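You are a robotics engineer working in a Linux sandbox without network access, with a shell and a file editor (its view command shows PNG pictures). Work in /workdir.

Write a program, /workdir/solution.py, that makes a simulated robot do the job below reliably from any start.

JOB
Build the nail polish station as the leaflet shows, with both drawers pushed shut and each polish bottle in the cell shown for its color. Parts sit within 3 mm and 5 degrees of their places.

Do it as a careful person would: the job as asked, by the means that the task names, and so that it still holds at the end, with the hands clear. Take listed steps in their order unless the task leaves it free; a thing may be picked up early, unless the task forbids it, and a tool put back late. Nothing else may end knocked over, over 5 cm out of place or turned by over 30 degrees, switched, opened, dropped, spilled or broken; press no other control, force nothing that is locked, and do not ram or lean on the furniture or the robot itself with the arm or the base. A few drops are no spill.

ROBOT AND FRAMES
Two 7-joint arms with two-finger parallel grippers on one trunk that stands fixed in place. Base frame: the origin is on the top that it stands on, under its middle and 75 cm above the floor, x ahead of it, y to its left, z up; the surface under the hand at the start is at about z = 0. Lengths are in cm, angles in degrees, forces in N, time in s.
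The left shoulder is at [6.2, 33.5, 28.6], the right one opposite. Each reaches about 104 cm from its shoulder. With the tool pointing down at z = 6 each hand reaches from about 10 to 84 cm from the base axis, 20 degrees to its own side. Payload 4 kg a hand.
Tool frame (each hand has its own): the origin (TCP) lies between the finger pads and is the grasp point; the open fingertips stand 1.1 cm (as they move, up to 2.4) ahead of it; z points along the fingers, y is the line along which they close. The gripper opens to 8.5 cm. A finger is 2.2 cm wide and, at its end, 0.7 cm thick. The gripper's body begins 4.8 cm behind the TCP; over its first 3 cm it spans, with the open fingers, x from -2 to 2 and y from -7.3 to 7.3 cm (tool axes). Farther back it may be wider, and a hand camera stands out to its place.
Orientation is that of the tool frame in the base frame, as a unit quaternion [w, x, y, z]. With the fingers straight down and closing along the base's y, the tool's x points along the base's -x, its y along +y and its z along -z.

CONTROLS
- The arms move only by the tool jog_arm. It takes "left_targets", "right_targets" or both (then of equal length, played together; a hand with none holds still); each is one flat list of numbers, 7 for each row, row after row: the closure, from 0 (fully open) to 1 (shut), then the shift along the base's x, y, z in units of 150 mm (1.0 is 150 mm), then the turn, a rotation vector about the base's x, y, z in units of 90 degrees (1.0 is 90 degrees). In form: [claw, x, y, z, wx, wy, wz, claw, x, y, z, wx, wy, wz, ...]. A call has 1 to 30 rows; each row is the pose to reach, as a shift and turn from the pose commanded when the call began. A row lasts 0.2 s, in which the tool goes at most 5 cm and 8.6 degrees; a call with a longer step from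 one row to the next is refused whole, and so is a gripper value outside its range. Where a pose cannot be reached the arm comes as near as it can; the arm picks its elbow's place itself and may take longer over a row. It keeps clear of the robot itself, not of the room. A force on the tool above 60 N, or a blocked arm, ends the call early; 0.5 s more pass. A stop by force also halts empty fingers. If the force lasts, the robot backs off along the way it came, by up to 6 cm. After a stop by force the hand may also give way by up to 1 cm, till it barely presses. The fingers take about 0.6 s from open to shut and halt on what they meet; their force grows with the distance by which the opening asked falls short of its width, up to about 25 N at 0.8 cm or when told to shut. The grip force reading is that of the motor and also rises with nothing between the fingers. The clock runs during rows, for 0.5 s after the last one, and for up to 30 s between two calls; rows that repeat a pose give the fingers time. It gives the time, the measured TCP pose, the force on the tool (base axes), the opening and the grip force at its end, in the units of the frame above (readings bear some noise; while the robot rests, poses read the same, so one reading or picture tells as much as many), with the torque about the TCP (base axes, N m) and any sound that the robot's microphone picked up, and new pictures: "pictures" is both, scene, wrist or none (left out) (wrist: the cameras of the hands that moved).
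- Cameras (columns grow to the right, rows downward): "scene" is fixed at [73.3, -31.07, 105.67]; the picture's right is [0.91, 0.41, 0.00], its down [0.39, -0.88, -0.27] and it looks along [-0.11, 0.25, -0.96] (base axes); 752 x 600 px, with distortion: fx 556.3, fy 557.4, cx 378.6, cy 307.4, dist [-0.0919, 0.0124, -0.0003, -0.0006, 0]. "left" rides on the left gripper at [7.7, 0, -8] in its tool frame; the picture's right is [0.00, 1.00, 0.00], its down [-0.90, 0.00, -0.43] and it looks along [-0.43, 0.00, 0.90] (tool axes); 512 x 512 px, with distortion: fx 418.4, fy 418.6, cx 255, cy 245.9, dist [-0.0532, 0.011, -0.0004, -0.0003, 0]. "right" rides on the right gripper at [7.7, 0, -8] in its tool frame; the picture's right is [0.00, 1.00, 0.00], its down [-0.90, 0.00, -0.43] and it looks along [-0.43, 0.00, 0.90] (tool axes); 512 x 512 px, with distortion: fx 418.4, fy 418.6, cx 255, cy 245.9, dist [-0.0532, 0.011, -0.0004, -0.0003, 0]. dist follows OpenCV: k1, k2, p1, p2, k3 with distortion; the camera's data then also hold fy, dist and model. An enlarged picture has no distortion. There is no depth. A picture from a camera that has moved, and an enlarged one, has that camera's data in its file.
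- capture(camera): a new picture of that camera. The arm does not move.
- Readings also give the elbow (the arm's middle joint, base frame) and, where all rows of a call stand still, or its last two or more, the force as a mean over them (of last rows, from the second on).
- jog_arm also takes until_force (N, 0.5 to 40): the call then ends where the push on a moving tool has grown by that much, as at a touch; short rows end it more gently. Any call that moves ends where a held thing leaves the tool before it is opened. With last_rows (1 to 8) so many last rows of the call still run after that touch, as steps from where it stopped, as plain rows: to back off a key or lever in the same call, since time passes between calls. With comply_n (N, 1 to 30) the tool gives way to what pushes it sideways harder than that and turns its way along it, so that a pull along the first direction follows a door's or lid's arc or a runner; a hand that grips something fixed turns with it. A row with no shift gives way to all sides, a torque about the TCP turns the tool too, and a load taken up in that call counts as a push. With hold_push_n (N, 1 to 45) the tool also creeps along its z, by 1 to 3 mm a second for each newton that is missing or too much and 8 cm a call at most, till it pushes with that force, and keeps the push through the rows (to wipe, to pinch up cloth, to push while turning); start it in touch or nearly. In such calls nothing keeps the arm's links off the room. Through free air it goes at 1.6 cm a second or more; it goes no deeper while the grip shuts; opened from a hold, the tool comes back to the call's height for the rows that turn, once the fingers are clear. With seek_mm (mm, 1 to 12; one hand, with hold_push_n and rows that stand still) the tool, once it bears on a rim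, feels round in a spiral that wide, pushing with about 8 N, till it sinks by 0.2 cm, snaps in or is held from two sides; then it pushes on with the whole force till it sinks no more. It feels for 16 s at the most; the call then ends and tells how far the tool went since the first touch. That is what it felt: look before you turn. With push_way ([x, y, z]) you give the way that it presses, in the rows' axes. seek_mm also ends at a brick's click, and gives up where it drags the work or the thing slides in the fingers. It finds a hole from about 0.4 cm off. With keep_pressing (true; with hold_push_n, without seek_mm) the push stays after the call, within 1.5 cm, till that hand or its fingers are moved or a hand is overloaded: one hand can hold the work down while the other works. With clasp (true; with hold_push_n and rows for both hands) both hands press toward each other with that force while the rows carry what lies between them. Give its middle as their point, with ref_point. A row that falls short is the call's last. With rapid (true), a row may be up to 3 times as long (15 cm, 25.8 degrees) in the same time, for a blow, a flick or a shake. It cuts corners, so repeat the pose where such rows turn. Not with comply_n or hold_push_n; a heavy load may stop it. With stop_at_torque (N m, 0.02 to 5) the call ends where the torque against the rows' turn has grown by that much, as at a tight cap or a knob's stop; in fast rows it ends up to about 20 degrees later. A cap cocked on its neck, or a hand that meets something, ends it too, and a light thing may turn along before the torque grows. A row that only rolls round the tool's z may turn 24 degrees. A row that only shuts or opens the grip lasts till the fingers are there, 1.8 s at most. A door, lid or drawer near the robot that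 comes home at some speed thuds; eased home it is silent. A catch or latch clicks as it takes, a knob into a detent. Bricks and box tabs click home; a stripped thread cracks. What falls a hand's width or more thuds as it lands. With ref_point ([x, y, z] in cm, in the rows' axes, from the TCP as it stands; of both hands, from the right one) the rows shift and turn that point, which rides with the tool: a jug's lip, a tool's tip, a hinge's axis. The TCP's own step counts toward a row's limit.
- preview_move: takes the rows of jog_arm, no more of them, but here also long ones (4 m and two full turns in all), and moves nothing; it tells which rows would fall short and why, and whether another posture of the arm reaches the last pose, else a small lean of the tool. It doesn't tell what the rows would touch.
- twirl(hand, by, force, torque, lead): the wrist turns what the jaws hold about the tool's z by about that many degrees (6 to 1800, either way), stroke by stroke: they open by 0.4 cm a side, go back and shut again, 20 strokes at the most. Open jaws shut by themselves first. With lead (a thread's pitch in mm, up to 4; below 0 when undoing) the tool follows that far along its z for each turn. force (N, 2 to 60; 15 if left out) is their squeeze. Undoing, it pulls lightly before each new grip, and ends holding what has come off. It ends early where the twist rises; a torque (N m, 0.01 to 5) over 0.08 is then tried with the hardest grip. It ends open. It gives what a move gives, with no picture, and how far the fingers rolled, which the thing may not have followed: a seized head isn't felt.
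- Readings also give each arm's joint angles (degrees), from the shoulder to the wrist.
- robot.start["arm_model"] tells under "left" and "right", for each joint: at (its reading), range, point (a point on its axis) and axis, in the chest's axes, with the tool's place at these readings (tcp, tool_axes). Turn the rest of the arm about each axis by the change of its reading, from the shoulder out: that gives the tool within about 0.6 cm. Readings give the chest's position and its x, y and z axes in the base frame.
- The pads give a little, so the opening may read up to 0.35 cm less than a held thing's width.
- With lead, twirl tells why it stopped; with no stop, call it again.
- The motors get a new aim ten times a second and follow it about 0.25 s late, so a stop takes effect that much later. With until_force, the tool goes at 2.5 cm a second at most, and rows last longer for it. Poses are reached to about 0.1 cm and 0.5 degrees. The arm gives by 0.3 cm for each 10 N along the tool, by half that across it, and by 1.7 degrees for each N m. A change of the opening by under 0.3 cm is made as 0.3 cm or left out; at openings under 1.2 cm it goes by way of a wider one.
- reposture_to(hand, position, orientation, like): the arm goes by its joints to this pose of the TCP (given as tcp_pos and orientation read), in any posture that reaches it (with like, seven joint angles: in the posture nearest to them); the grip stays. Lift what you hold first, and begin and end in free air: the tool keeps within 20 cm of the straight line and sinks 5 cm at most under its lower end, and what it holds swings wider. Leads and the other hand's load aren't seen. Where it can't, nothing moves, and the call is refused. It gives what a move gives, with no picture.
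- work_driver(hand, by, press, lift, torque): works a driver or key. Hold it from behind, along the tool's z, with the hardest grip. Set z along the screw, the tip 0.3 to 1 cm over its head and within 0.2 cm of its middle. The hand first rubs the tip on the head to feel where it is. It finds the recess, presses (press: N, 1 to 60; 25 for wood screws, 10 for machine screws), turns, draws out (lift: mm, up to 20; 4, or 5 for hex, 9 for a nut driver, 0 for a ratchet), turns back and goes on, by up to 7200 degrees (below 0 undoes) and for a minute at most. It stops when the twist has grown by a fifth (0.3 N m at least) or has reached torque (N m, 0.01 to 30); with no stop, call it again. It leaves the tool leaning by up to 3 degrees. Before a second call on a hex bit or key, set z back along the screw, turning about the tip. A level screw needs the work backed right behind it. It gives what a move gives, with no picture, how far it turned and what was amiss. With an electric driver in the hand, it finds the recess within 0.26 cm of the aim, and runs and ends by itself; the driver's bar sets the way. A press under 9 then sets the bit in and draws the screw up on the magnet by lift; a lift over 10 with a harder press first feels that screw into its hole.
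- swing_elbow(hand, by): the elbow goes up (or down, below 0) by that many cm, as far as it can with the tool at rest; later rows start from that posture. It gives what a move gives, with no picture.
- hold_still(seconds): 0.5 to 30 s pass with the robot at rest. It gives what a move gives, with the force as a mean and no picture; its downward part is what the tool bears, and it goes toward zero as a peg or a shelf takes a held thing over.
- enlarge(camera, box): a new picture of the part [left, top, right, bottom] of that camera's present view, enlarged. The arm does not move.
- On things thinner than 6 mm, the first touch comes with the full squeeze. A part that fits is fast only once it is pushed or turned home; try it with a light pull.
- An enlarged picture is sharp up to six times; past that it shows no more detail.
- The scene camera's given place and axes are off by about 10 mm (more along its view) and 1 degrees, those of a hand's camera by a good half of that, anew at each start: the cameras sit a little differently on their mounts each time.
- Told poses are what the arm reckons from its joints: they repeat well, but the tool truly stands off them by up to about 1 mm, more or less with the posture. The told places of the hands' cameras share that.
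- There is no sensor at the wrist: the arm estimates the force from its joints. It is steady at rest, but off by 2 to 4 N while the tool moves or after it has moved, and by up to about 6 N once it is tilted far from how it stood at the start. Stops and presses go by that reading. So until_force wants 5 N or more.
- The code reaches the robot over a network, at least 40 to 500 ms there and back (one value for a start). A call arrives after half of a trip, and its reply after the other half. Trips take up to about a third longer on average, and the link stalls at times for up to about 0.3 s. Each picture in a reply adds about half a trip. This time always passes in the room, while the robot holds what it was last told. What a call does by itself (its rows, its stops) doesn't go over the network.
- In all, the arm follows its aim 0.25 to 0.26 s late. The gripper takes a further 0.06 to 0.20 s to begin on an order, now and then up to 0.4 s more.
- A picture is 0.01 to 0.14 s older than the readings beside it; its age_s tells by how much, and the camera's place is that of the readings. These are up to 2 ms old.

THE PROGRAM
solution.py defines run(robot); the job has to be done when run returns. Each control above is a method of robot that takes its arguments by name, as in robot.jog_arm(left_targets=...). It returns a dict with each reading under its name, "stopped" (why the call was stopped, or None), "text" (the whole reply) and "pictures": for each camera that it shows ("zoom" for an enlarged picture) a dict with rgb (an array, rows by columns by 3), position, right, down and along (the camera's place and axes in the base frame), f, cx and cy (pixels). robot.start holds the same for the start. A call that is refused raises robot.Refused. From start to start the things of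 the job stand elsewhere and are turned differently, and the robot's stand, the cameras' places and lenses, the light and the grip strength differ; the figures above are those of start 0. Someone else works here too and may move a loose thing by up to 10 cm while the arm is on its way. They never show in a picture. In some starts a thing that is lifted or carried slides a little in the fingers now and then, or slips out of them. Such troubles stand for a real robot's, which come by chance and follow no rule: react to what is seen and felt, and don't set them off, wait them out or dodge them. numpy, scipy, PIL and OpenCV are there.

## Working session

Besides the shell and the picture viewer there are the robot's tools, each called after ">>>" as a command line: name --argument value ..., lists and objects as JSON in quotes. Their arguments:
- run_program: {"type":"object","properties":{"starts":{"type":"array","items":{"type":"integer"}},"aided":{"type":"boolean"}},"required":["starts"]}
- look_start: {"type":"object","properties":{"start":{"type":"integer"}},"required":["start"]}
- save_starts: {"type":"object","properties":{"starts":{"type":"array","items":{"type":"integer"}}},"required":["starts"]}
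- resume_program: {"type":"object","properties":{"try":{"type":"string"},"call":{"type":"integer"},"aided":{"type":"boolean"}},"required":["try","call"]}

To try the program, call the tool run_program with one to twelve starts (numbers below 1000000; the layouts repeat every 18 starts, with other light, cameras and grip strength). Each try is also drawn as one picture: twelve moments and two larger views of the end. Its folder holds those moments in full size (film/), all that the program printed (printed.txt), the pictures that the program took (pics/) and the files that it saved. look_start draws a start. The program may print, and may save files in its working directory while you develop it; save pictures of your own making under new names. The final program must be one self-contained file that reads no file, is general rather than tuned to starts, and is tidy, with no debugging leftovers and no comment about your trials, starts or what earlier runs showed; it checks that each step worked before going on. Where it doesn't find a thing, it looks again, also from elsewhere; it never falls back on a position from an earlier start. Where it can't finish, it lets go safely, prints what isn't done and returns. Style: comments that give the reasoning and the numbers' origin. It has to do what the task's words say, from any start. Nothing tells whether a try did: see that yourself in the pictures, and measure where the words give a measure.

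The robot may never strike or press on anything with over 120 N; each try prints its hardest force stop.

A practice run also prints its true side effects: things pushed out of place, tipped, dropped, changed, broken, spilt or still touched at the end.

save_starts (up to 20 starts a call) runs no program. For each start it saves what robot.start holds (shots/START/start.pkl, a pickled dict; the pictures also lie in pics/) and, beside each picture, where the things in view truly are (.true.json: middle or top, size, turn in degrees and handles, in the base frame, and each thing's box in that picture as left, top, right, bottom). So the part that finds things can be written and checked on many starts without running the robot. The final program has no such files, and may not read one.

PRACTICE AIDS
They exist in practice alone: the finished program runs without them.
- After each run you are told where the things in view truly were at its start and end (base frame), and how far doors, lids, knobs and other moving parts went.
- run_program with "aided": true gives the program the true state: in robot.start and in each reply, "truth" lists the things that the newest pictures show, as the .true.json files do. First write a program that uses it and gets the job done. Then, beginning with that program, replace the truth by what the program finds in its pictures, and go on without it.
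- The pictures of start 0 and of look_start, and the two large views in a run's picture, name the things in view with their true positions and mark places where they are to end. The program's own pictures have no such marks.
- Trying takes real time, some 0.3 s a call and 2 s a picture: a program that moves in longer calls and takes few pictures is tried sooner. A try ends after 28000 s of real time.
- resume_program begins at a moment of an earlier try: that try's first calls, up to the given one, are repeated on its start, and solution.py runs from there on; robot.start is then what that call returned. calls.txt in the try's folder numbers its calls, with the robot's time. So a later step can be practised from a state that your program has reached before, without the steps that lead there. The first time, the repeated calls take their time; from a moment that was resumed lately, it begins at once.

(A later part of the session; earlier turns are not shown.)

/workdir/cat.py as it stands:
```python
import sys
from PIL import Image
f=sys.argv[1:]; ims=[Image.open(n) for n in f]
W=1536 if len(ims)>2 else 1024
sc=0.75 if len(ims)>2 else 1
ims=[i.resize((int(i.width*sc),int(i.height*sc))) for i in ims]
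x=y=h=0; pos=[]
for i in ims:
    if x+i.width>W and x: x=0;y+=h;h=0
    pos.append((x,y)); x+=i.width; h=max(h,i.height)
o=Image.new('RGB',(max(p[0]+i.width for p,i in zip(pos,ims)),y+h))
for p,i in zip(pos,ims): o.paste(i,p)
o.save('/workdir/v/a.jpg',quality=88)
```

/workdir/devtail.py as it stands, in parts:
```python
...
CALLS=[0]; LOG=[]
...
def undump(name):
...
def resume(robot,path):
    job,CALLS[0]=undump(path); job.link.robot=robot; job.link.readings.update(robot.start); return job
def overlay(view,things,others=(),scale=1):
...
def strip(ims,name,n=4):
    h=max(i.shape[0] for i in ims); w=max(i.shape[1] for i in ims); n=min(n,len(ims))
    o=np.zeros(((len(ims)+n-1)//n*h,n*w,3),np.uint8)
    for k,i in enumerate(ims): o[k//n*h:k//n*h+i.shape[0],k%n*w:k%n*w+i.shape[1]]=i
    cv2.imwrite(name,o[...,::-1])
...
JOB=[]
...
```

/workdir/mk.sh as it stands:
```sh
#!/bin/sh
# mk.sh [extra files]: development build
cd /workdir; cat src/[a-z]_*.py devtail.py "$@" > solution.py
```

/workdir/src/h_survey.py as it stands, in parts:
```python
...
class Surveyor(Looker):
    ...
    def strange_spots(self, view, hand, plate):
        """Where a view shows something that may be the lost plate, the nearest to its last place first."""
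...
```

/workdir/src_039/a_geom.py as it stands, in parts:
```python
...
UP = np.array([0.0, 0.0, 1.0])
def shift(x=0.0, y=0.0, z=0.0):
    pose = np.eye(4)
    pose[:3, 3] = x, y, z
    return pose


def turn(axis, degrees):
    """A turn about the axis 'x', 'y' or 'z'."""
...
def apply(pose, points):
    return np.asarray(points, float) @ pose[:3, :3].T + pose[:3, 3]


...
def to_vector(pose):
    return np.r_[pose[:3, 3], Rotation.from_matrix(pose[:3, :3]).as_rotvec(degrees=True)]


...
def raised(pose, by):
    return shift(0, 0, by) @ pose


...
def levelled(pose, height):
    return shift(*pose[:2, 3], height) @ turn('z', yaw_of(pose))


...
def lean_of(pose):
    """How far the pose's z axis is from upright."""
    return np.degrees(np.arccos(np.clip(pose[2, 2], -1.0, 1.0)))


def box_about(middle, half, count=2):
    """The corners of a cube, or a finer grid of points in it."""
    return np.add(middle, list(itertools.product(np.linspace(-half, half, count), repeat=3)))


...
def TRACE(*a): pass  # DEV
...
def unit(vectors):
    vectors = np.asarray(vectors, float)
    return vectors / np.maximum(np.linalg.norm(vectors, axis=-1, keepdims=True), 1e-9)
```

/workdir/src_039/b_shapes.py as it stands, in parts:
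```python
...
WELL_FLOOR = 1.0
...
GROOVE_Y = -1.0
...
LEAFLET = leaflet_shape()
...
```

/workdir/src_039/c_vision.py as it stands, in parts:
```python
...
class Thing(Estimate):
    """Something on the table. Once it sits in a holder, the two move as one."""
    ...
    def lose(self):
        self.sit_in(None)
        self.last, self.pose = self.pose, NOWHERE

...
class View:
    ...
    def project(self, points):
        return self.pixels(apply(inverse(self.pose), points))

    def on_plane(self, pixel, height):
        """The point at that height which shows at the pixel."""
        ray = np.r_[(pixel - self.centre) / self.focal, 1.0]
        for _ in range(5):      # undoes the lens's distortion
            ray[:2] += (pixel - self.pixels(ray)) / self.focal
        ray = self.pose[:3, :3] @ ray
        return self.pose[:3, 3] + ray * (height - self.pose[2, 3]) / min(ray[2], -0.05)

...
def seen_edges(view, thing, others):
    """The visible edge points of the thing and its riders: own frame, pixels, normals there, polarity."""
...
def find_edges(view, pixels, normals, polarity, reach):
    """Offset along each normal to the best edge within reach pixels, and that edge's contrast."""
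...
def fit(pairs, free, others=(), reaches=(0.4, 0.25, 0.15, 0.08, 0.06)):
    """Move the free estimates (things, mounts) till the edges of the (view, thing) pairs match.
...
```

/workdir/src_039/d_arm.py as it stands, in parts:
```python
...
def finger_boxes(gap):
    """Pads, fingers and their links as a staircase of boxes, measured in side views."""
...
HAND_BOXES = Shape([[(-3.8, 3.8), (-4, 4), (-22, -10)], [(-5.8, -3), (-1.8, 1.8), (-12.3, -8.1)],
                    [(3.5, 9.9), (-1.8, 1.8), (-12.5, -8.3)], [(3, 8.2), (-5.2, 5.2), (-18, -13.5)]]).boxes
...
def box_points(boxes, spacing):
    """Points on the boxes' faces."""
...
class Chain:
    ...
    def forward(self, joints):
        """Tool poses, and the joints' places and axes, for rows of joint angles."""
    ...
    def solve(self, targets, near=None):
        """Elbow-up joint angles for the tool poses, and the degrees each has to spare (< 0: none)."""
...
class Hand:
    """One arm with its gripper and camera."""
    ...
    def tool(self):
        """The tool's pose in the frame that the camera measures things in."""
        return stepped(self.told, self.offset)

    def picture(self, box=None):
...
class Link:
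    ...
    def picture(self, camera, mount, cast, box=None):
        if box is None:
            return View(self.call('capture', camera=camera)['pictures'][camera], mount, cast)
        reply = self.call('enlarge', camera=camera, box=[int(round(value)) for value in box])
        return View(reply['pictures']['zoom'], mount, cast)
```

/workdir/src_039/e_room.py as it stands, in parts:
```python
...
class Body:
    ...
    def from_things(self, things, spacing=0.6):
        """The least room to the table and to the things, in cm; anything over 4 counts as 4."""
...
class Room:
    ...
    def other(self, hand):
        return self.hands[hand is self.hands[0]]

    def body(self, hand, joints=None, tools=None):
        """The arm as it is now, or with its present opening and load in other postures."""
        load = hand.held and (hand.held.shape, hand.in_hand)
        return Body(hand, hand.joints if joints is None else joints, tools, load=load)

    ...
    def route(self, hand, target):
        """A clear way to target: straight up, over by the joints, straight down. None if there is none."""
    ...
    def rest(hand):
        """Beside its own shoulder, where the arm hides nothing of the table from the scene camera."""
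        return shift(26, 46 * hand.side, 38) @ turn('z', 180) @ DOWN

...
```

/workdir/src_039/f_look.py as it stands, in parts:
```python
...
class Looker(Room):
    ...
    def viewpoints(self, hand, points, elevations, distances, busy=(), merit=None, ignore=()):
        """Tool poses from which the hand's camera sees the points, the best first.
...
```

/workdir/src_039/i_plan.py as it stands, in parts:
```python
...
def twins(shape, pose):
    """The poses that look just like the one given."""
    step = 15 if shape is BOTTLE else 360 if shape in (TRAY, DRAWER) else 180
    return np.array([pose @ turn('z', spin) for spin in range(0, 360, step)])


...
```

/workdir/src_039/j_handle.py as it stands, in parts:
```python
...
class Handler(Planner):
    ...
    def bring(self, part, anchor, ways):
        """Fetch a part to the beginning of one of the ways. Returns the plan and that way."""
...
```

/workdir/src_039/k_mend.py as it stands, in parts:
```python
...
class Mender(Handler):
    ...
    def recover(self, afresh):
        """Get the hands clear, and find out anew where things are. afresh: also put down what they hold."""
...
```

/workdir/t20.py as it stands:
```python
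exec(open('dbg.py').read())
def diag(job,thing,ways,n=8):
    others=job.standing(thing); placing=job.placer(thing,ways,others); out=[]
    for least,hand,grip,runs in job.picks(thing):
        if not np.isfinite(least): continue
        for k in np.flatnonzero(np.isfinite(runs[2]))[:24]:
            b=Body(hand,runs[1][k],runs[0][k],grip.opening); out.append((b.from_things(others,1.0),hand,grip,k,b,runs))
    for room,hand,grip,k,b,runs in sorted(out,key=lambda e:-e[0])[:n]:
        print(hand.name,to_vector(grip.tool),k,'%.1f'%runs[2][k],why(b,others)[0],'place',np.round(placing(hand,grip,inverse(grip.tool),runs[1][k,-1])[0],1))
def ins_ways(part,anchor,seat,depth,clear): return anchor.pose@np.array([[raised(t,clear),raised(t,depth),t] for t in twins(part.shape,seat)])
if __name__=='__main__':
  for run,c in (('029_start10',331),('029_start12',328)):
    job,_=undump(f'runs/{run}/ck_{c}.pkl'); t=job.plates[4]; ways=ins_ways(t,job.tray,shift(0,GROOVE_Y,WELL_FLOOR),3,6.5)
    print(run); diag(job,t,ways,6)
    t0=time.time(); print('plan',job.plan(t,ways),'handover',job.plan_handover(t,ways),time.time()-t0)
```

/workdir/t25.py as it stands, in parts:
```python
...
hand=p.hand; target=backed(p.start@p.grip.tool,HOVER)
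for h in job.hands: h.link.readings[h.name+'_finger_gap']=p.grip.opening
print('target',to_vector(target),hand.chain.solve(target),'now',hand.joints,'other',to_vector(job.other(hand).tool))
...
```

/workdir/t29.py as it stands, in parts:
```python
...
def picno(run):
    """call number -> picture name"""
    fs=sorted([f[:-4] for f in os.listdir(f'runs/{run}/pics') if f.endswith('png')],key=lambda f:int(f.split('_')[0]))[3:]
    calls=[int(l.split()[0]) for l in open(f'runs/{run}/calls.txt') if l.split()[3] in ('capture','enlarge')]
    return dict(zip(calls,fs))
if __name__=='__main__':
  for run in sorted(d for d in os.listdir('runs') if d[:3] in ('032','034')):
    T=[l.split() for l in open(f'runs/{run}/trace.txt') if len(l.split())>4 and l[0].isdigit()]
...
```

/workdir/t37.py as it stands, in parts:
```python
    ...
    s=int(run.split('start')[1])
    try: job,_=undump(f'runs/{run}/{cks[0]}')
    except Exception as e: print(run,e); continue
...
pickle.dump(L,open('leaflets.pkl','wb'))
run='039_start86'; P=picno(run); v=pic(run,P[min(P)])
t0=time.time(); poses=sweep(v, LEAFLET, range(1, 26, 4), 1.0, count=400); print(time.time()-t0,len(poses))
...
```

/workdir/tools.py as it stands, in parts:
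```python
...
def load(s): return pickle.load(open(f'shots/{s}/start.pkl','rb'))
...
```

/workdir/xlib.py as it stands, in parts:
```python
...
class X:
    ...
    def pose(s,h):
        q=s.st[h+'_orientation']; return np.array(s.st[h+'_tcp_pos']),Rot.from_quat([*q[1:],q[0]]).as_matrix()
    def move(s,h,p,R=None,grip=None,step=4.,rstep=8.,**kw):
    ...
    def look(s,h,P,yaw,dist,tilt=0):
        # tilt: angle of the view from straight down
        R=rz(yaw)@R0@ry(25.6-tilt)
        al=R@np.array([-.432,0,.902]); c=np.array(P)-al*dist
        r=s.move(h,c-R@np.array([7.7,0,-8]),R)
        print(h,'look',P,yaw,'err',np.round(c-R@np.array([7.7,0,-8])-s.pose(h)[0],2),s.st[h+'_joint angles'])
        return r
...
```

View /workdir/v/a.jpg

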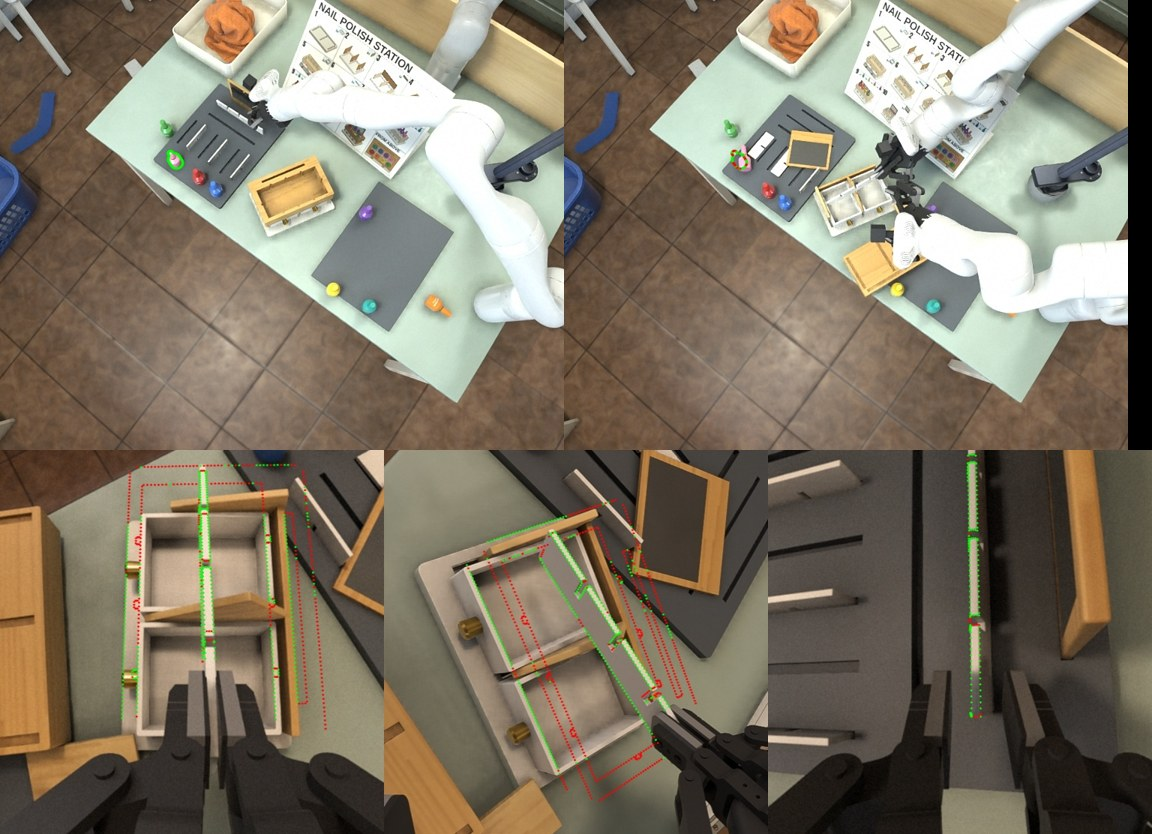

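```bash
cd /workdir && cut -c1-260 runs/039_start76/printed.txt | head -20; grep -n -B7 -A1 "STOP" runs/039_start76/trace.txt | cut -d: -f2- | cut -c1-250 | head -40; grep -l STOP runs/03[2-9]*/trace.txt | while read f; do echo $f $(grep -c STOP $f); done;  grep -l refused runs/03[2-9]*/trace.txt | while read f; do echo ref $f $(grep -c refused $f); done
```

```text
the long panel: (dropped)
the second drawer: no grip on the drawer suits both where it is and where it goes
the second drawer: (dropped)
the second drawer: no grip on the drawer suits both where it is and where it goes
the right divider: (dropped)
the right divider: the right arm was stopped: stopped (right hand): the force on the tool passed its limit at 68 N (the readings are from after the stop); the commanded pose is now the measured one
the blue bottle: no grip on the blue bottle suits both where it is and where it goes
the mirror: (dropped)
the mirror: the mirror does not go in
the mirror: the mirror does not go in
the mirror: there is no clear way for the left hand
the mirror: no grip on the mirror suits both where it is and where it goes
the mirror: the right arm was stopped: stopped (right hand): the force on the tool passed its limit at 60 N (the readings are from after the stop); the commanded pose is now the measured one
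the mirror: the right arm was stopped: stopped (right hand): the force on the tool passed its limit at 65 N (the readings are from after the stop); the commanded pose is now the measured one
the mirror: the right arm was stopped: stopped (right hand): the force on the tool passed its limit at 69 N (the readings are from after the stop); the commanded pose is now the measured one
the mirror: the right arm was stopped: stopped (right hand): the held thing left the tool; the commanded pose is now the measured one
the mirror: the right arm was stopped: stopped (right hand): the force on the tool passed its limit at 68 N (the readings are from after the stop); the commanded pose is now the measured one
FAILED the mirror real 7363 cpu 767
390-390 c472 t940 grip short divider 0.4 0.4
391-391 c476 t943 trouble  (dropped)
392-392 c476 t943 CK  trouble
393-393 c481 t957 settle base 0.98 1108
394-394 c488 t972 plate short divider [77.45 -27.43 0.5 -4.12 3.32 46.46] [0.46 0.97 0.9]
395-395 c488 t972 plate short divider [77.21 -27.03 4.65 152.51 64.28 -1.75] [0.48 0.35 0.87]
396-396 c488 t972 plate short divider [77.49 -27.69 1.72 -14.83 1.26 45.5] [0.49 0.37 0.9]
397 c497 t1001 STOP  <genexpr>/find_plate/go_and_see/travel/swing stopped (right hand): the force on the tool passed its limit at 68 N (the readings are from after the stop); the commanded pose is now the measured one
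 stopped (right hand): the force on the tool passed its limit at 68 N (the readings are from after the stop); the commanded pose is now the measured one
--
899-899 c1005 t2065 confirm tray [0.98 0.96] [172 881]
900-900 c1005 t2065 home mirror 0.11 2.11 [-0.06 -0.04 2.05 -0.52 0.5 -0.45]
 the force on the tool changed 
902-902 c1008 t2071 measure mirror [-0.64 -0.02 -0.97 -0.19 33.51 -0.52] [-0.01 0.01 -0.04 -0.02 0.03 0]
903-903 c1008 t2071 confirm mirror [0.99 0.93] [80 114]
904-904 c1008 t2071 confirm tray [0.98 0.96] [183 878]
905-905 c1008 t2071 home mirror 0.09 1.46 [-0.05 -0.04 1.38 -0.45 0.67 0.02]
906 c1009 t2079 STOP  insert/sink/lower/glide/rows stopped in row 23 (left hand): the arm was blocked (forearm on something outside); the commanded pose is now the measured one
 the arm was blocked (forearm 
--
1033-1033 c1235 t2672 plate mirror [36.97 26.07 -7.08 -38.88 22.31 -54.96] [0.38 0.97 0.73]
1034-1034 c1244 t2700 plate mirror [49.03 24.94 0.02 -1.67 -0.03 160.85] [0.2 0.14 0.16]
1035-1035 c1244 t2700 plate mirror [41.07 30.92 7.2 82.61 154.37 -6.01] [0.2 0.11 0.43]
1036-1036 c1244 t2700 plate mirror [41.55 29.81 -3.74 -5.96 4.84 123.56] [0.21 0.12 0.42]
1037-1037 c1257 t2732 plate mirror [44.28 23.75 0.67 0.71 -0.29 160.26] [0.14 0.25 0.24]
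1038-1038 c1257 t2732 plate mirror [44.39 22.13 -3.34 -96.23 96.7 101.5] [0.15 0.89 0.77]
1039-1039 c1257 t2732 plate mirror [38 30.54 -6.48 11.2 80.45 -77.06] [0.18 0.88 0.77]
1040 c1269 t2763 STOP  <genexpr>/find_plate/go_and_see/travel/swing stopped (right hand): the force on the tool passed its limit at 60 N (the readings are from after the stop); the commanded pose is now the measured one
 stopped (right hand): the force on the tool passed its limit at 60 N (the readings are from after the stop); the commanded pose is now the measured one
--
1080-1080 c1381 t3085 plate mirror [36.9 32.96 -3.27 14.96 99.4 -75.57] [0.35 0.91 0.37]
1081-1081 c1390 t3114 plate mirror [49.06 24.93 -0.09 -1.37 -0.35 161.08] [0.2 0.15 0.18]
1082-1082 c1390 t3114 plate mirror [43.45 26.96 6.53 -121 84.75 69.92] [0.53 0.19 0.24]
1083-1083 c1390 t3114 plate mirror [39.67 34.49 -0.59 23.59 50 -67.86] [0.24 0.2 0.3]
1084-1084 c1403 t3148 plate mirror [46.74 23.2 0.47 4.38 10.2 143.69] [0.17 0.27 0.26]
1085-1085 c1403 t3148 plate mirror [44.43 22.21 -3.3 -74.79 -75.46 -12.15] [0.14 0.87 0.73]
1086-1086 c1403 t3148 plate mirror [38.07 30.7 -6.26 80.34 -11.82 75.9] [0.14 0.87 0.75]
1087 c1414 t3182 STOP  <genexpr>/find_plate/go_and_see/travel/swing stopped (right hand): the force on the tool passed its limit at 65 N (the readings are from after the stop); the commanded pose is now the measured one
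 stopped (right hand): the force on the tool passed its limit at 65 N (the readings are from after the stop); the commanded pose is now the measured one
--
runs/034_start22/trace.txt 4
runs/034_start29/trace.txt 1
runs/034_start39/trace.txt 1
runs/034_start47/trace.txt 1
runs/035_start22/trace.txt 1
runs/035_start35/trace.txt 1
runs/035_start39/trace.txt 1
runs/035_start55/trace.txt 1
runs/035_start56/trace.txt 1
runs/036_start62/trace.txt 1
runs/036_start63/trace.txt 1
runs/036_start66/trace.txt 1
runs/039_start75/trace.txt 2
runs/039_start76/trace.txt 7
runs/039_start79/trace.txt 1
runs/039_start83/trace.txt 1
runs/039_start87/trace.txt 3
ref runs/032_start18/trace.txt 1
ref runs/032_start24/trace.txt 1
ref runs/032_start31/trace.txt 4
ref runs/032_start32/trace.txt 3
ref runs/034_start39/trace.txt 1
ref runs/035_start54/trace.txt 1
ref runs/035_start60/trace.txt 1
ref runs/036_start71/trace.txt 1
ref runs/036_start72/trace.txt 1
ref runs/039_start75/trace.txt 1
ref runs/039_start78/trace.txt 1
ref runs/039_start85/trace.txt 1
ref runs/039_start87/trace.txt 1
ref runs/039_start88/trace.txt 1
```

```bash
cd /workdir && sed -n 486,500p runs/039_start76/calls.txt | tr '\n' ';'; ls runs/039_start76/tr | grep trouble | tr '\n' ' '; python3 cat.py runs/039_start76/tr/398_trouble.jpg runs/039_start76/tr/1041_trouble.jpg; grep -h STOP runs/03[4-9]*/trace.txt | cut -d' ' -f4-22 | cut -c1-150 | sed 's/in row [0-9]*//' | sort | uniq -c
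```

```text
486 969.3 s capture;487 972.9 s reposture_to;488 973.1 s capture;489 978.9 s reposture_to;490 979.1 s capture;491 984.5 s reposture_to;492 989.6 s reposture_to;493 992.3 s reposture_to;494 992.4 s capture;495 995.1 s reposture_to;496 995.3 s enlarge;497 1001.3 s reposture_to;498 1001.5 s capture;499 1007.7 s reposture_to;500 1007.8 s enlarge;1041_trouble.jpg 1088_trouble.jpg 1134_trouble.jpg 1180_trouble.jpg 1226_trouble.jpg 160_trouble.jpg 247_trouble.jpg 255_trouble.jpg 259_trouble.jpg 391_trouble.jpg 398_trouble.jpg 463_trouble.jpg 713_trouble.jpg 856_trouble.jpg 976_trouble.jpg 978_trouble.jpg 990_trouble.jpg       1 STOP  <genexpr>/find_plate/go_and_see/travel/swing stopped (right hand): the force on the tool passed its limit at 60 N (the readings
      1 STOP  <genexpr>/find_plate/go_and_see/travel/swing stopped (right hand): the force on the tool passed its limit at 65 N (the readings
      2 STOP  <genexpr>/find_plate/go_and_see/travel/swing stopped (right hand): the force on the tool passed its limit at 68 N (the readings
      1 STOP  <genexpr>/find_plate/go_and_see/travel/swing stopped (right hand): the force on the tool passed its limit at 69 N (the readings
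      1 STOP  <genexpr>/find_plate/go_and_see/travel/swing stopped (right hand): the held thing left the tool; the commanded pose is now the measured
      1 STOP  insert/sink/lower/glide/rows stopped  (left hand): the arm was blocked (forearm on something outside); the commanded
      6 STOP  lift/move/line/nudge/rows stopped  (left hand): the held thing left the tool; the commanded pose is
     16 STOP  lift/move/line/nudge/rows stopped  (right hand): the held thing left the tool; the commanded pose is
```

View /workdir/v/a.jpg

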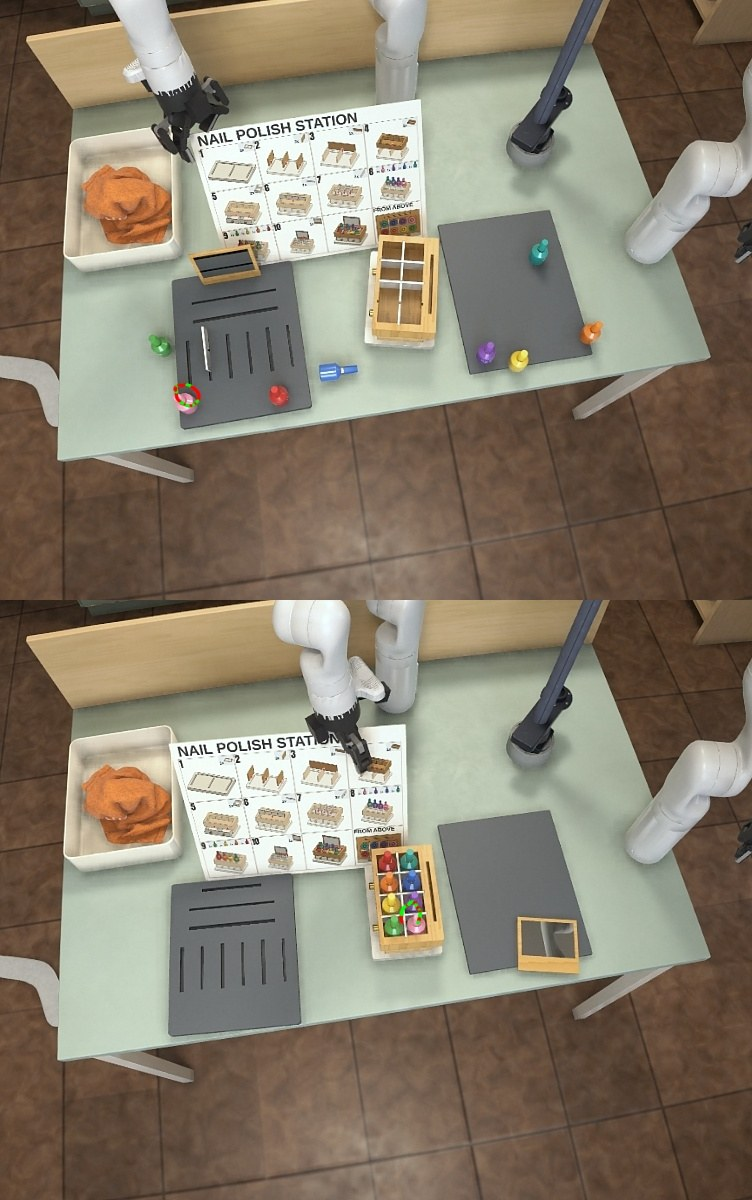

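```bash
cd /workdir; grep -h refused runs/03[2-9]*/trace.txt | cut -c1-200 | head -20; python3 -c "
import pickle
s=pickle.load(open('shots/4/start.pkl','rb')); print(s['arm_model']['right']['range'])"; ls runs/039_start76 | grep -v ck_; head -c 600 runs/039_start76/calls.txt
```

```text
427 c508 t1163 refused  [-36.4 57.4 -9.1 30.2 -18.9 106.6 114.6] [-10.07 33.68 -8.56 101.52 -65.85 63.62 -51.5]
587 c670 t1239 refused  [13.6 65.6 3 35 9.3 56.9 113.1] [4.5 19.34 -4.57 122.33 -71.14 57.04 -46.7]
407 c494 t899 refused  [-36.5 67.2 -113.5 123.2 -110.1 -37.2 166.5] [49.52 28.17 4.85 72.63 26.06 65.86 111.34]
434 c533 t981 refused  [-7.2 27.9 -11.1 109.4 -74.9 70.7 -136] [33.13 44.62 0 35.46 -0 99.92 -48.03]
461 c570 t1045 refused  [-34.2 64.1 -8.2 15.5 -19.9 115.2 114.8] [-1.1 53.73 -11.92 60.08 -49.79 83.12 -67.73]
876 c1120 t1901 refused  [-2 29.4 -9 108 -68.8 63.2 -139.5] [35.44 56.07 0 25.01 -0 98.92 -65.53]
60 c61 t157 trouble  the robot refused jog_arm: row 1 steps farther than a row can; nothing moved
804 c880 t1849 refused  [45 50.3 -1.2 46.3 16.1 92.4 57.1] [45.82 64.28 -3.76 32 -11.89 74.75 -121.43]
937 c1116 t2421 refused  [5.1 65.1 -15.4 34.7 -44.9 89.7 100.3] [50.06 20.95 4.78 97.58 22.93 38.15 132.3]
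292 c315 t728 refused  [27.7 26.3 3.2 92.7 40.5 54.9 87.8] [8.19 43.64 -6.92 61.47 -31.29 80.68 -77.78]
420 c463 t863 refused  [-1.7 28.9 -8.8 107.4 -67.7 62.9 -141.1] [34.57 38.7 -0.06 59.48 -0.28 81.79 -87.69]
617 c624 t1314 refused  [19.9 45.2 4.5 52.3 10.6 61 108.9] [-8.8 9.81 -0.95 136.98 -63.18 65.15 -36.76]
211 c251 t564 refused  [6.6 22.8 -9.8 109.3 -66.1 38.9 -135.1] [32.63 37.37 -0 85.52 -0 57.11 -51.8]
438 c482 t911 refused  [-2.5 28.6 -10 108.9 -69 61.6 -139.6] [34.62 38.39 -0.03 60.04 -0.16 81.48 -88.06]
336 c394 t770 refused  [28 26.1 4.2 92.8 40 54.1 88.7] [8.08 43.99 -6.95 60.89 -31.33 81.25 -77.15]
598 c689 t1499 refused  [38 38.2 0.1 74.2 -1.9 27.6 2.4] [-5.09 26.06 -6.12 104.98 -54.58 64.4 -57]
1243 c2208 t6448 refused  [-37 64 -12.1 62 -44.9 83.7 126.9] [-19.92 21.69 -25.48 130.9 17.98 -11.68 58.63]
153 c161 t325 refused  [-6.2 93.8 -18 26.3 -49.9 110.1 124.4] [-27.79 84.34 -14.2 48.5 -50.17 103.06 134.88]
679 c724 t1468 refused  [-4.6 33.6 -11.8 88.8 -62 69.2 -26.6] [41.56 45.78 2.53 35.09 9.84 89.64 -49.91]
[[-175.0, 175.0], [-126.0, 126.0], [-175.0, 175.0], [2.0, 145.0], [-175.0, 175.0], [-117.0, 117.0], [-175.0, 175.0]]
calls.txt
film
film.png
pics
printed.txt
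solution.py
tr
trace.txt
1 1.7 s jog_arm
2 2.8 s jog_arm
3 9.2 s reposture_to
4 12.4 s reposture_to
5 15.5 s reposture_to
6 18.4 s reposture_to
7 18.7 s capture
8 21.1 s capture
9 24.9 s enlarge
10 26.2 s jog_arm
11 29.2 s reposture_to
12 32.2 s reposture_to
13 32.4 s capture
14 35.7 s reposture_to
15 35.9 s capture
16 45.3 s reposture_to
17 45.5 s capture
18 48.9 s reposture_to
19 49.0 s capture
20 60.8 s reposture_to
21 61.9 s jog_arm
22 69.3 s reposture_to
23 69.5 s capture
24 73.1 s reposture_to
25 73.3 s capture
26 83.4 s reposture_to
27 83.5 s capture
28 87.2 s reposture_to
29 87.3 s capture
30 94.2 s reposture_
```

```bash
cd /workdir && cat > t39.py <<'E'
exec(open('t29.py').read().split("if __name__=='__main__':\n  for run")[0])
def put(job,hand,pose,joints=None):
    j=hand.chain.solve(pose)[0][0] if joints is None else joints
    R=job.link.readings; x,y,z,w=Rotation.from_matrix(pose[:3,:3]).as_quat()
    R[hand.name+'_joint angles']=j; R[hand.name+'_tcp_pos']=pose[:3,3]; R[hand.name+'_orientation']=[w,x,y,z]; hand.offset=np.zeros(6); hand.aimed=pose
if __name__=='__main__':
    run='039_start76'; job,_=undump(f'runs/{run}/ck_476.pkl'); P=picno(run)
    print({c:P[c] for c in P if 476<c<500})
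    plate=[h.held for h in job.hands if h.held][0]
    for h in job.hands:
        if h.held: h.held.pose=h.tool@h.in_hand; h.held.lose(); h.held=None
        put(job,h,job.rest(h)); job.link.readings[h.name+'_finger_gap']=8.5
    v=pic(run,P[482],job.scene_mount,job.scene_cast)
    spots=job.strange_spots(v,None,plate); print(spots, to_vector(job.leaflet.pose))
    hand=job.hands[1]
    for spot in spots:
        room=box_about(spot + UP, plate.radius)
        merit=lambda eye: np.linalg.norm(unit(eye - spot) - unit(v.pose[:3, 3] - spot))
        for pose in itertools.islice(job.viewpoints(hand, room * (1, 1, 0) + 2 * UP, (55, 70), (22 + plate.radius,),[job.body(job.other(hand))], merit),6):
            r=job.route(hand,pose)
            if r:
                out,over,c=r; print('spot',spot,'target',to_vector(pose),'out',out[:3,3],'over',over[:3,3],*c)
                path=np.linspace(c[0],c[1],11)
                for q in path: print('   ',hand.chain.forward(q)[0][0][:3,3],'%.1f'%job.body(hand,q).from_things([job.leaflet]))
                break
E
python3 t39.py
```

```text
{481: '519_zoom', 482: '520_scene', 483: '521_zoom', 486: '524_right', 488: '526_right', 490: '528_right', 494: '532_right', 496: '534_zoom', 498: '536_scene'}
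[array([78.38, -26.18, 2])] [40.35 -23.43 0.22 -1.76 -3.89 129.36]
spot [78.38 -26.18 2] target [76.35 -29.7 18.49 -85.8 148.6 7.16] out [26 -46 38] over [76.35 -29.7 18.49] [-33.47 -10.36 -0.07 102.25 -0.02 88.11 33.39] [-1.58 59.81 -1.97 31.64 -6.64 83.91 -118.91]
    [26 -46 38] 4.0
    [31.55 -47.17 38.64] 4.0
    [37.33 -47.74 38.66] 4.0
    [43.2 -47.68 38.06] 4.0
    [49.04 -46.94 36.85] 4.0
    [54.72 -45.54 35.05] 4.0
    [60.1 -43.47 32.69] 4.0
    [65.06 -40.79 29.81] 4.0
    [69.49 -37.55 26.44] 4.0
    [73.28 -33.82 22.65] 4.0
    [76.35 -29.7 18.49] 4.0
```

```bash
cd /workdir && cat > t40.py <<'E'
exec(open('t39.py').read().split("if __name__=='__main__':\n    run='039")[0])
run='039_start76'; job,_=undump(f'runs/{run}/ck_476.pkl'); P=picno(run)
plate=[h.held for h in job.hands if h.held][0]
for h in job.hands:
    if h.held: h.held.pose=h.tool@h.in_hand; h.held.lose(); h.held=None
    put(job,h,job.rest(h)); job.link.readings[h.name+'_finger_gap']=8.5
hand=job.hands[1]
v=pic(run,P[494],hand.mount,hand.cast); s=pic(run,P[496],job.scene_mount,job.scene_cast)
spots=job.strange_spots(v,hand,plate); print(spots, s.on_plane(s.size/2,2))
for spot in spots[:1]:
    room=box_about(spot + UP, plate.radius)
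    merit=lambda eye: np.linalg.norm(unit(eye - spot) - unit(s.pose[:3, 3] - spot))
    for pose in itertools.islice(job.viewpoints(hand, room * (1, 1, 0) + 2 * UP, (55, 70), (22 + plate.radius,),[job.body(job.other(hand))], merit),6):
        r=job.route(hand,pose)
        if r:
            out,over,c=r; print('spot',spot,'target',to_vector(pose),'out',out[:3,3],'over',over[:3,3],*c)
            path=np.linspace(c[0],c[1],11)
            for q in path: print('   ',hand.chain.forward(q)[0][0][:3,3],'%.1f'%job.body(hand,q).from_things([job.leaflet]))
            break
ims=[]
for c in (482,498):
    w=pic(run,P[c],job.scene_mount,job.scene_cast); ims.append(overlay(w,[job.leaflet]))
strip(ims+[v.rgb,s.rgb],'v/a.jpg',2)
E
python3 t40.py
```

```text
[array([54.32, -37.34, 2])] [54.34 -38.47 2]
spot [54.32 -37.34 2] target [53.62 -41.34 18.49 -110.85 132.1 9.25] out [26 -46 38] over [53.62 -41.34 18.49] [-33.47 -10.36 -0.07 102.25 -0.02 88.11 33.39] [-17.42 30.66 -1.92 89.54 -9.73 61.13 -79.44]
    [26 -46 38] 4.0
    [29.07 -46.4 36.89] 4.0
    [32.13 -46.59 35.58] 4.0
    [35.17 -46.59 34.07] 4.0
    [38.15 -46.39 32.38] 4.0
    [41.05 -46 30.49] 4.0
    [43.85 -45.41 28.43] 2.6
    [46.53 -44.65 26.19] 2.3
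    [49.06 -43.7 23.78] 3.1
    [51.43 -42.6 21.21] 3.9
    [53.62 -41.34 18.49] 4.0
```

View /workdir/v/a.jpg

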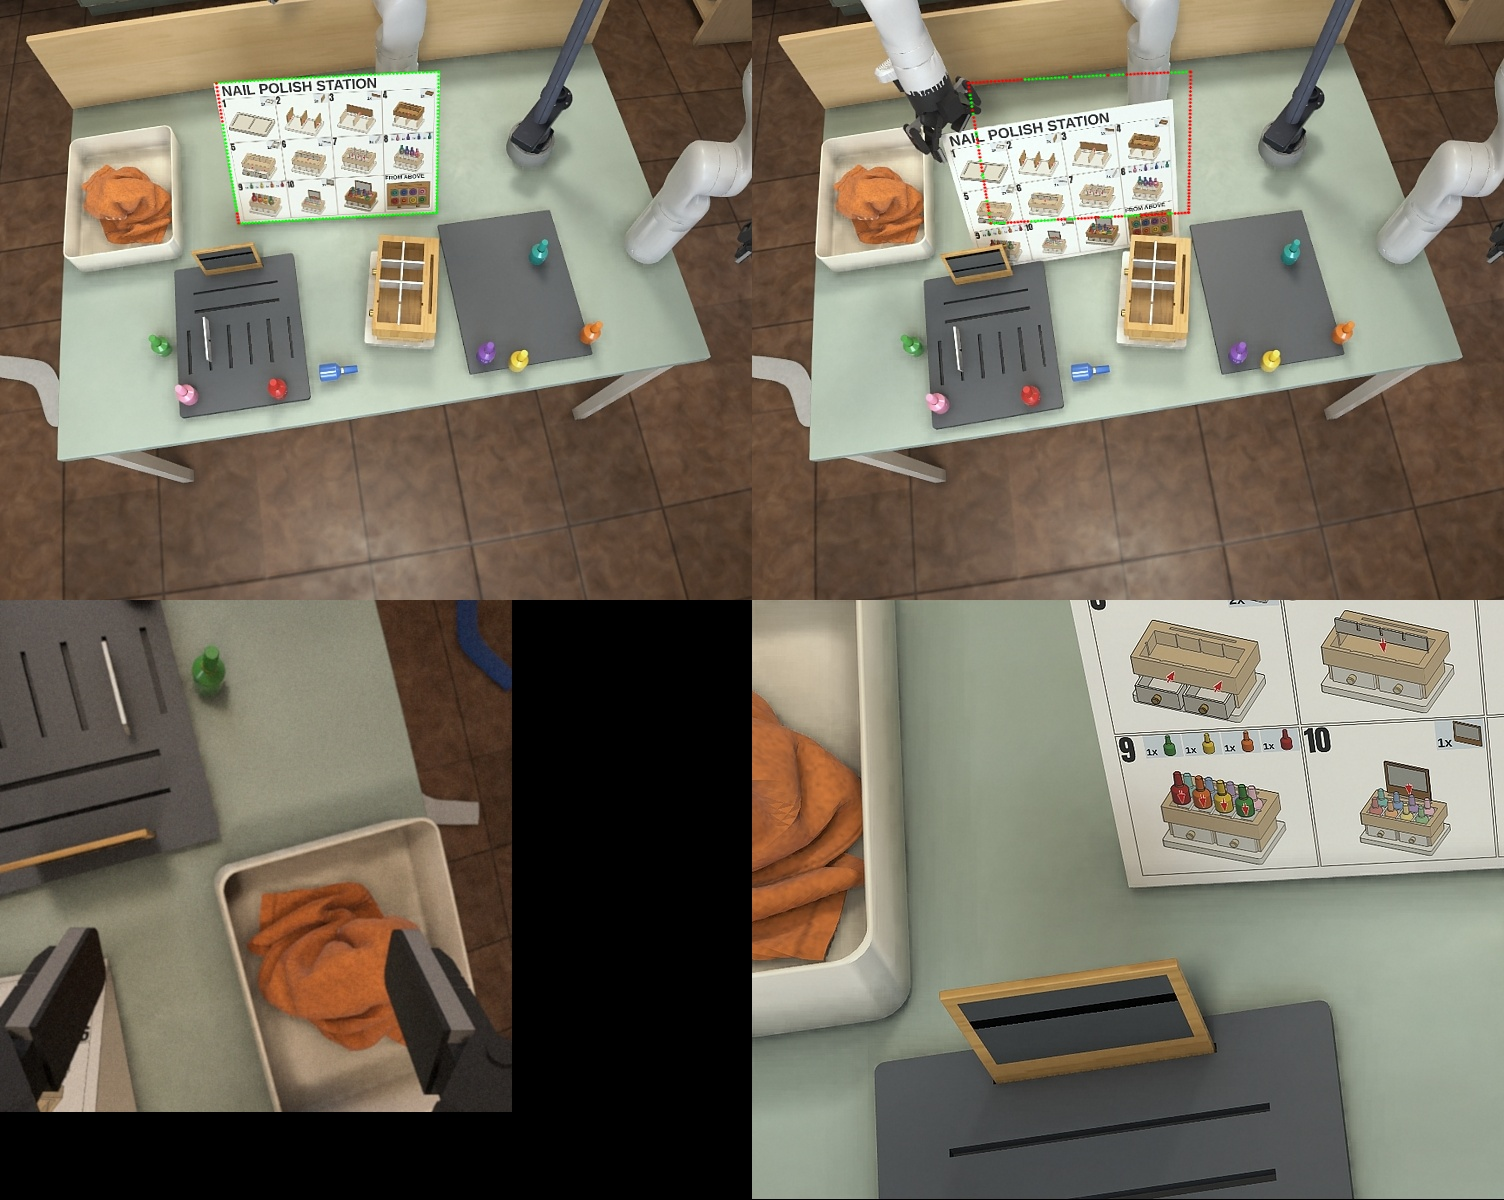

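```bash
cd /workdir && cat >> t40.py <<'E'
w=pic(run,P[498],job.scene_mount,job.scene_cast); ims=[]
print(to_vector(job.scene_mount.pose), lean_of(job.leaflet.pose), apply(job.leaflet.pose,[(-21.15,16.2,25),(21.15,16.2,25)]))
for f in (0.4,0.5,0.6,0.7):
    q=c0=path[0]+f*(path[-1]-path[0]); T=hand.chain.forward(q)[0][0]
    im=cv2.resize(w.rgb[:260,60:320],None,fx=3,fy=3,interpolation=cv2.INTER_CUBIC)
    for p in w.project(apply(T,box_points(np.r_[finger_boxes(8.5),HAND_BOXES],3))): cv2.circle(im,tuple(np.int32((p-(60,0))*3).tolist()),1,(255,0,0),-1)
    ims.append(im)
strip(ims,'v/a.jpg',2)
E
python3 t40.py | tail -3
```

```text
    [53.62 -41.34 18.49] 4.0
[-1.72 -0.87 -2.11 -0.19 0.96 1] 3.4169564778231094 [[40.15 -51 24.19]
 [13.29 -18.32 24.23]]
```

View /workdir/v/a.jpg

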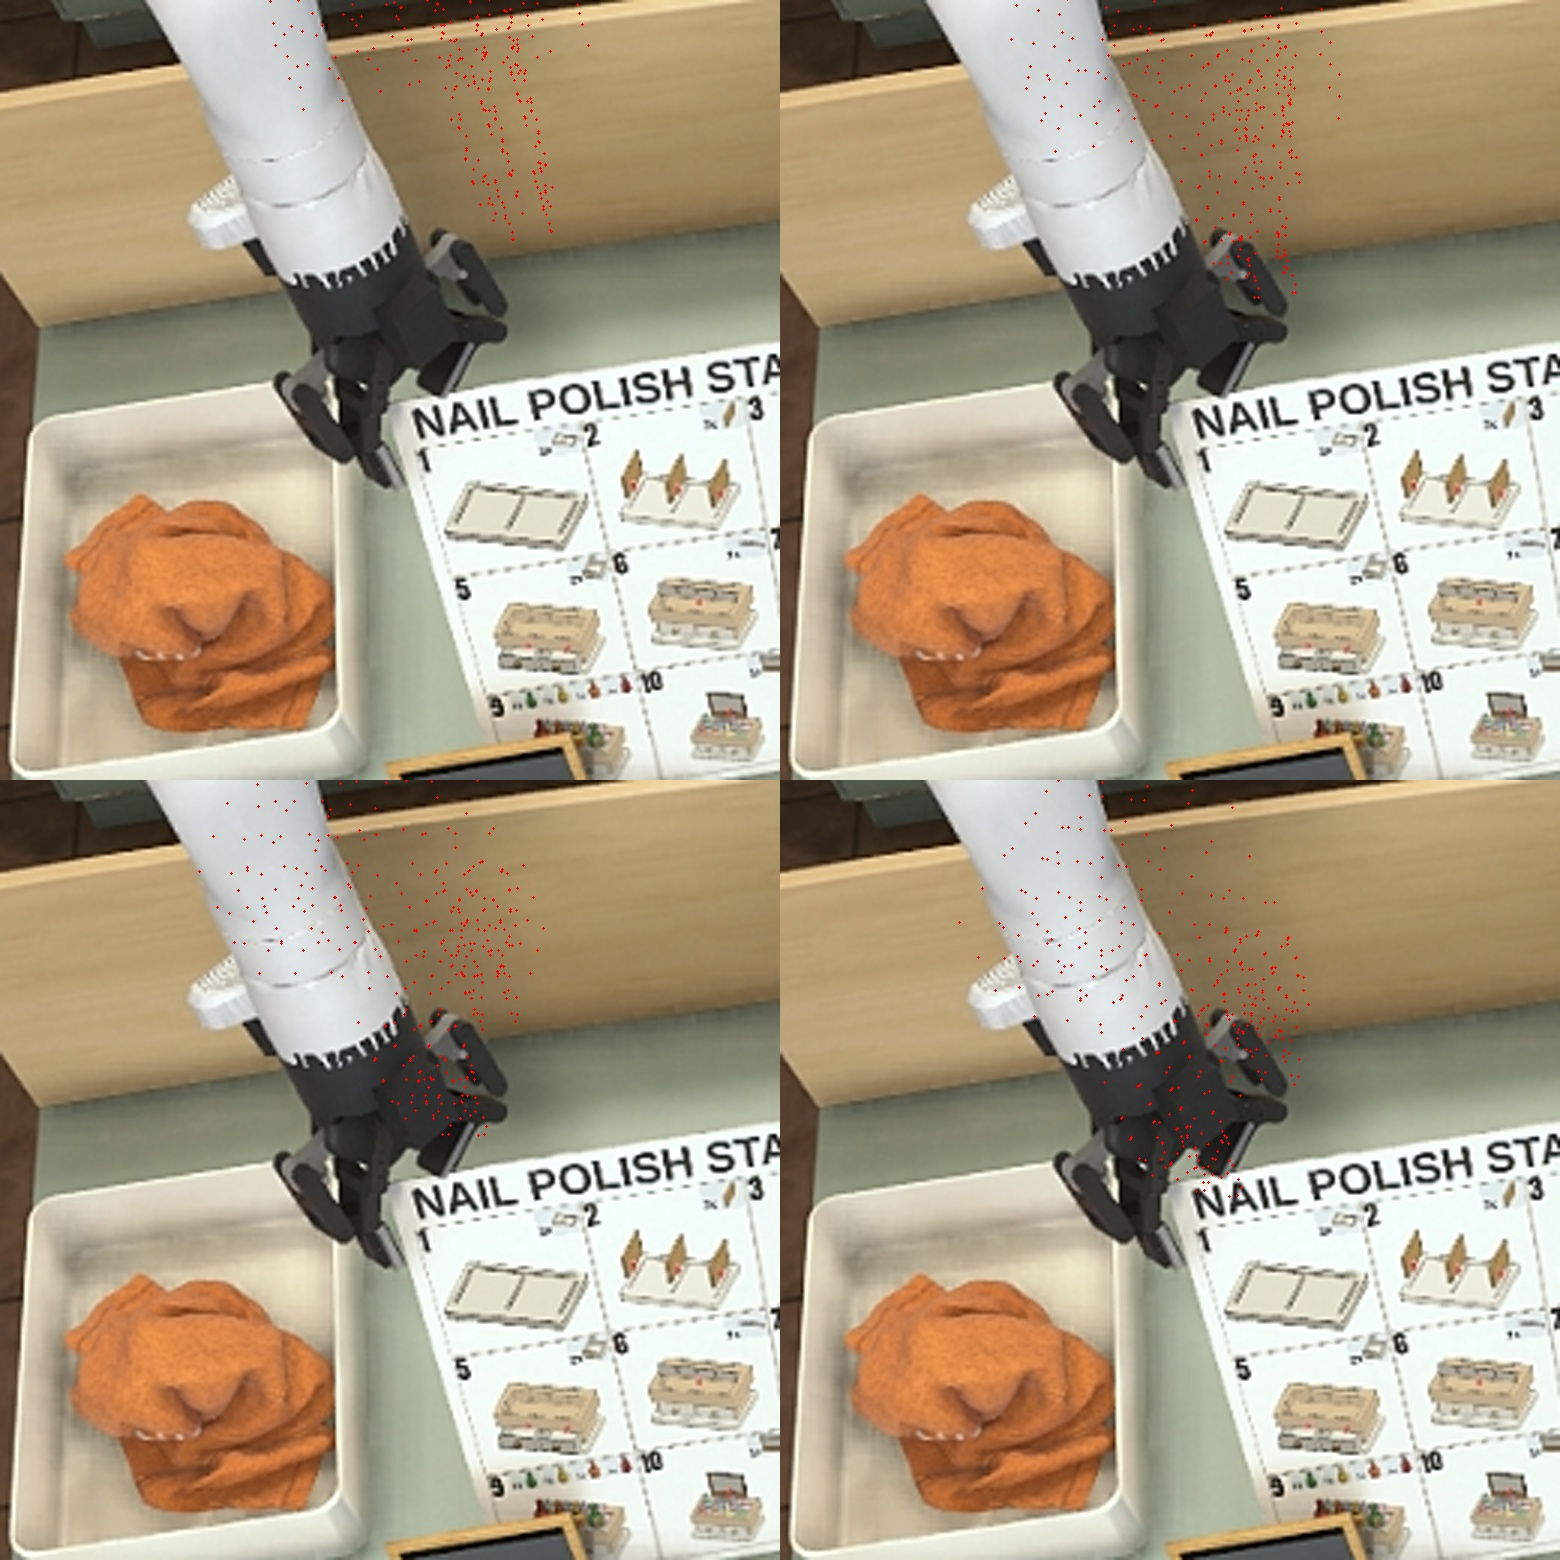

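```bash
cd /workdir && cat > t41.py <<'E'
exec(open('t38.py').read().split("if __name__=='__main__':\n    bad")[0])
obs=[]; lay={}
for run in sorted(os.listdir('runs')):
    if run[:3] not in ('035','036','039') or run=='039_start86': continue
    cks=sorted([f for f in os.listdir(f'runs/{run}') if f.startswith('ck_')],key=lambda f:int(f[3:-4]))
    s=int(run.split('start')[1]); job,c=undump(f'runs/{run}/{cks[0]}'); P=picno(run)
    name=[P[k] for k in sorted(P) if k<=c and 'scene' in P[k]][-1]
    v=pic(run,name,job.scene_mount); t=Thing('l',LEAFLET,job.leaflet.pose,(2,2,2,4,1,3)); fit([(v,t)],[t],reaches=(1,0.6,0.4,0.3))
    own,px,n,pol=seen_edges(v,t,[]); off,con=find_edges(v,px,n,pol,2.5); ok=(con>4)&(np.abs(off)<1.5)
    u=own[:,0]/21.15; w=own[:,1]/16.2
    obs.append((s%18,v,u[ok],w[ok],(px+n*off[:,None])[ok],n[ok])); lay.setdefault(s%18,levelled(job.leaflet.pose,0))
    print(s,'lean %.1f'%lean_of(job.leaflet.pose),end='; ')
K=sorted(lay)
def res(x):
    W,fz,hy,hz=x[:4]; out=[]
    for k,v,u,w,px,n in obs:
        i=4+3*K.index(k); pose=lay[k]@shift(x[i],x[i+1])@turn('z',x[i+2])
        out.append(np.sum((v.project(apply(pose,np.c_[u*W/2,w*hy,fz+w*(hz-fz)]))-px)*n,axis=1))
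    return np.concatenate(out)
r=least_squares(res,np.r_[42.3,1,16.2,25,np.zeros(3*len(K))],loss='soft_l1'); print('\n',r.x[:4],np.percentile(np.abs(r.fun),[50,90]),np.round(r.x[4:].reshape(-1,3).T,1))
E
python3 t41.py
cat > x3.py <<'E'
_sw=Hand.swing
def _swing(s,target,joints):
    a=s.joints; r=_sw(s,target,joints); print(CALLS[0],s.name,'swing from',a,'like',joints,'got',s.joints,'to',target[:3,3],r); 
    if any(h.held for h in JOB[0].hands): TRACE('sw',None,[JOB[0].picture()],things=[JOB[0].base])
    return r
Hand.swing=_swing
_ln=Hand.line
def _line(s,target,*a,**k):
    p=s.tool[:3,3]; r=_ln(s,target,*a,**k); print(CALLS[0],s.name,'line',p,target[:3,3],s.joints,r)
    if any(h.held for h in JOB[0].hands): TRACE('ln',None,[JOB[0].picture()],things=[JOB[0].base])
    return r
Hand.line=_line
def run(robot):
    job=resume(robot,'/workdir/runs/039_start74/ck_359.pkl'); JOB.append(job)
    job.recover(False)
    p=job.plates[4]
    job.bring(p,job.tray,np.array([[raised(t,6.5),raised(t,3),t] for t in twins(p.shape,shift(0, GROOVE_Y, WELL_FLOOR))]))
E
./mk.sh x3.py
```

```text
22 lean 3.8; 33 lean 2.6; 35 lean 2.6; 39 lean 1.4; 51 lean 5.4; 54 lean 4.1; 55 lean 3.0; 56 lean 0.6; 60 lean 0.9; 61 lean 3.0; 64 lean 1.8; 67 lean 3.6; 57 lean 0.6; 58 lean 2.5; 59 lean 2.9; 62 lean 3.4; 63 lean 1.7; 65 lean 4.1; 66 lean 1.8; 68 lean 1.0; 70 lean 1.7; 71 lean 1.2; 72 lean 0.8; 73 lean 0.4; 74 lean 1.4; 75 lean 5.3; 76 lean 3.4; 78 lean 2.5; 79 lean 1.8; 81 lean 5.4; 82 lean 3.9; 83 lean 1.4; 85 lean 0.7; 87 lean 1.8; 88 lean 1.4; 
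 [42.06 0.69 15.24 26.5] [0.31 0.73] [[-0.1 -0.1 0.2 -0.2 -0.2 0 0.2 -0.2 -0.2 -0 -0 0.4 0.1 -0 0.1 0.2 0 -0]
 [0.4 0.3 -0.3 0.3 0.2 -0.3 0.1 0.5 0.3 0.2 0.2 0.3 0.2 0.1 0.2 0.2 0.2 -0.1]
 [0.1 0.2 1.4 -0.1 0.2 0.1 0.1 0.1 -0.1 -0 0.1 -0.7 0 0.5 -0.1 0.1 -0.3 0]]
```

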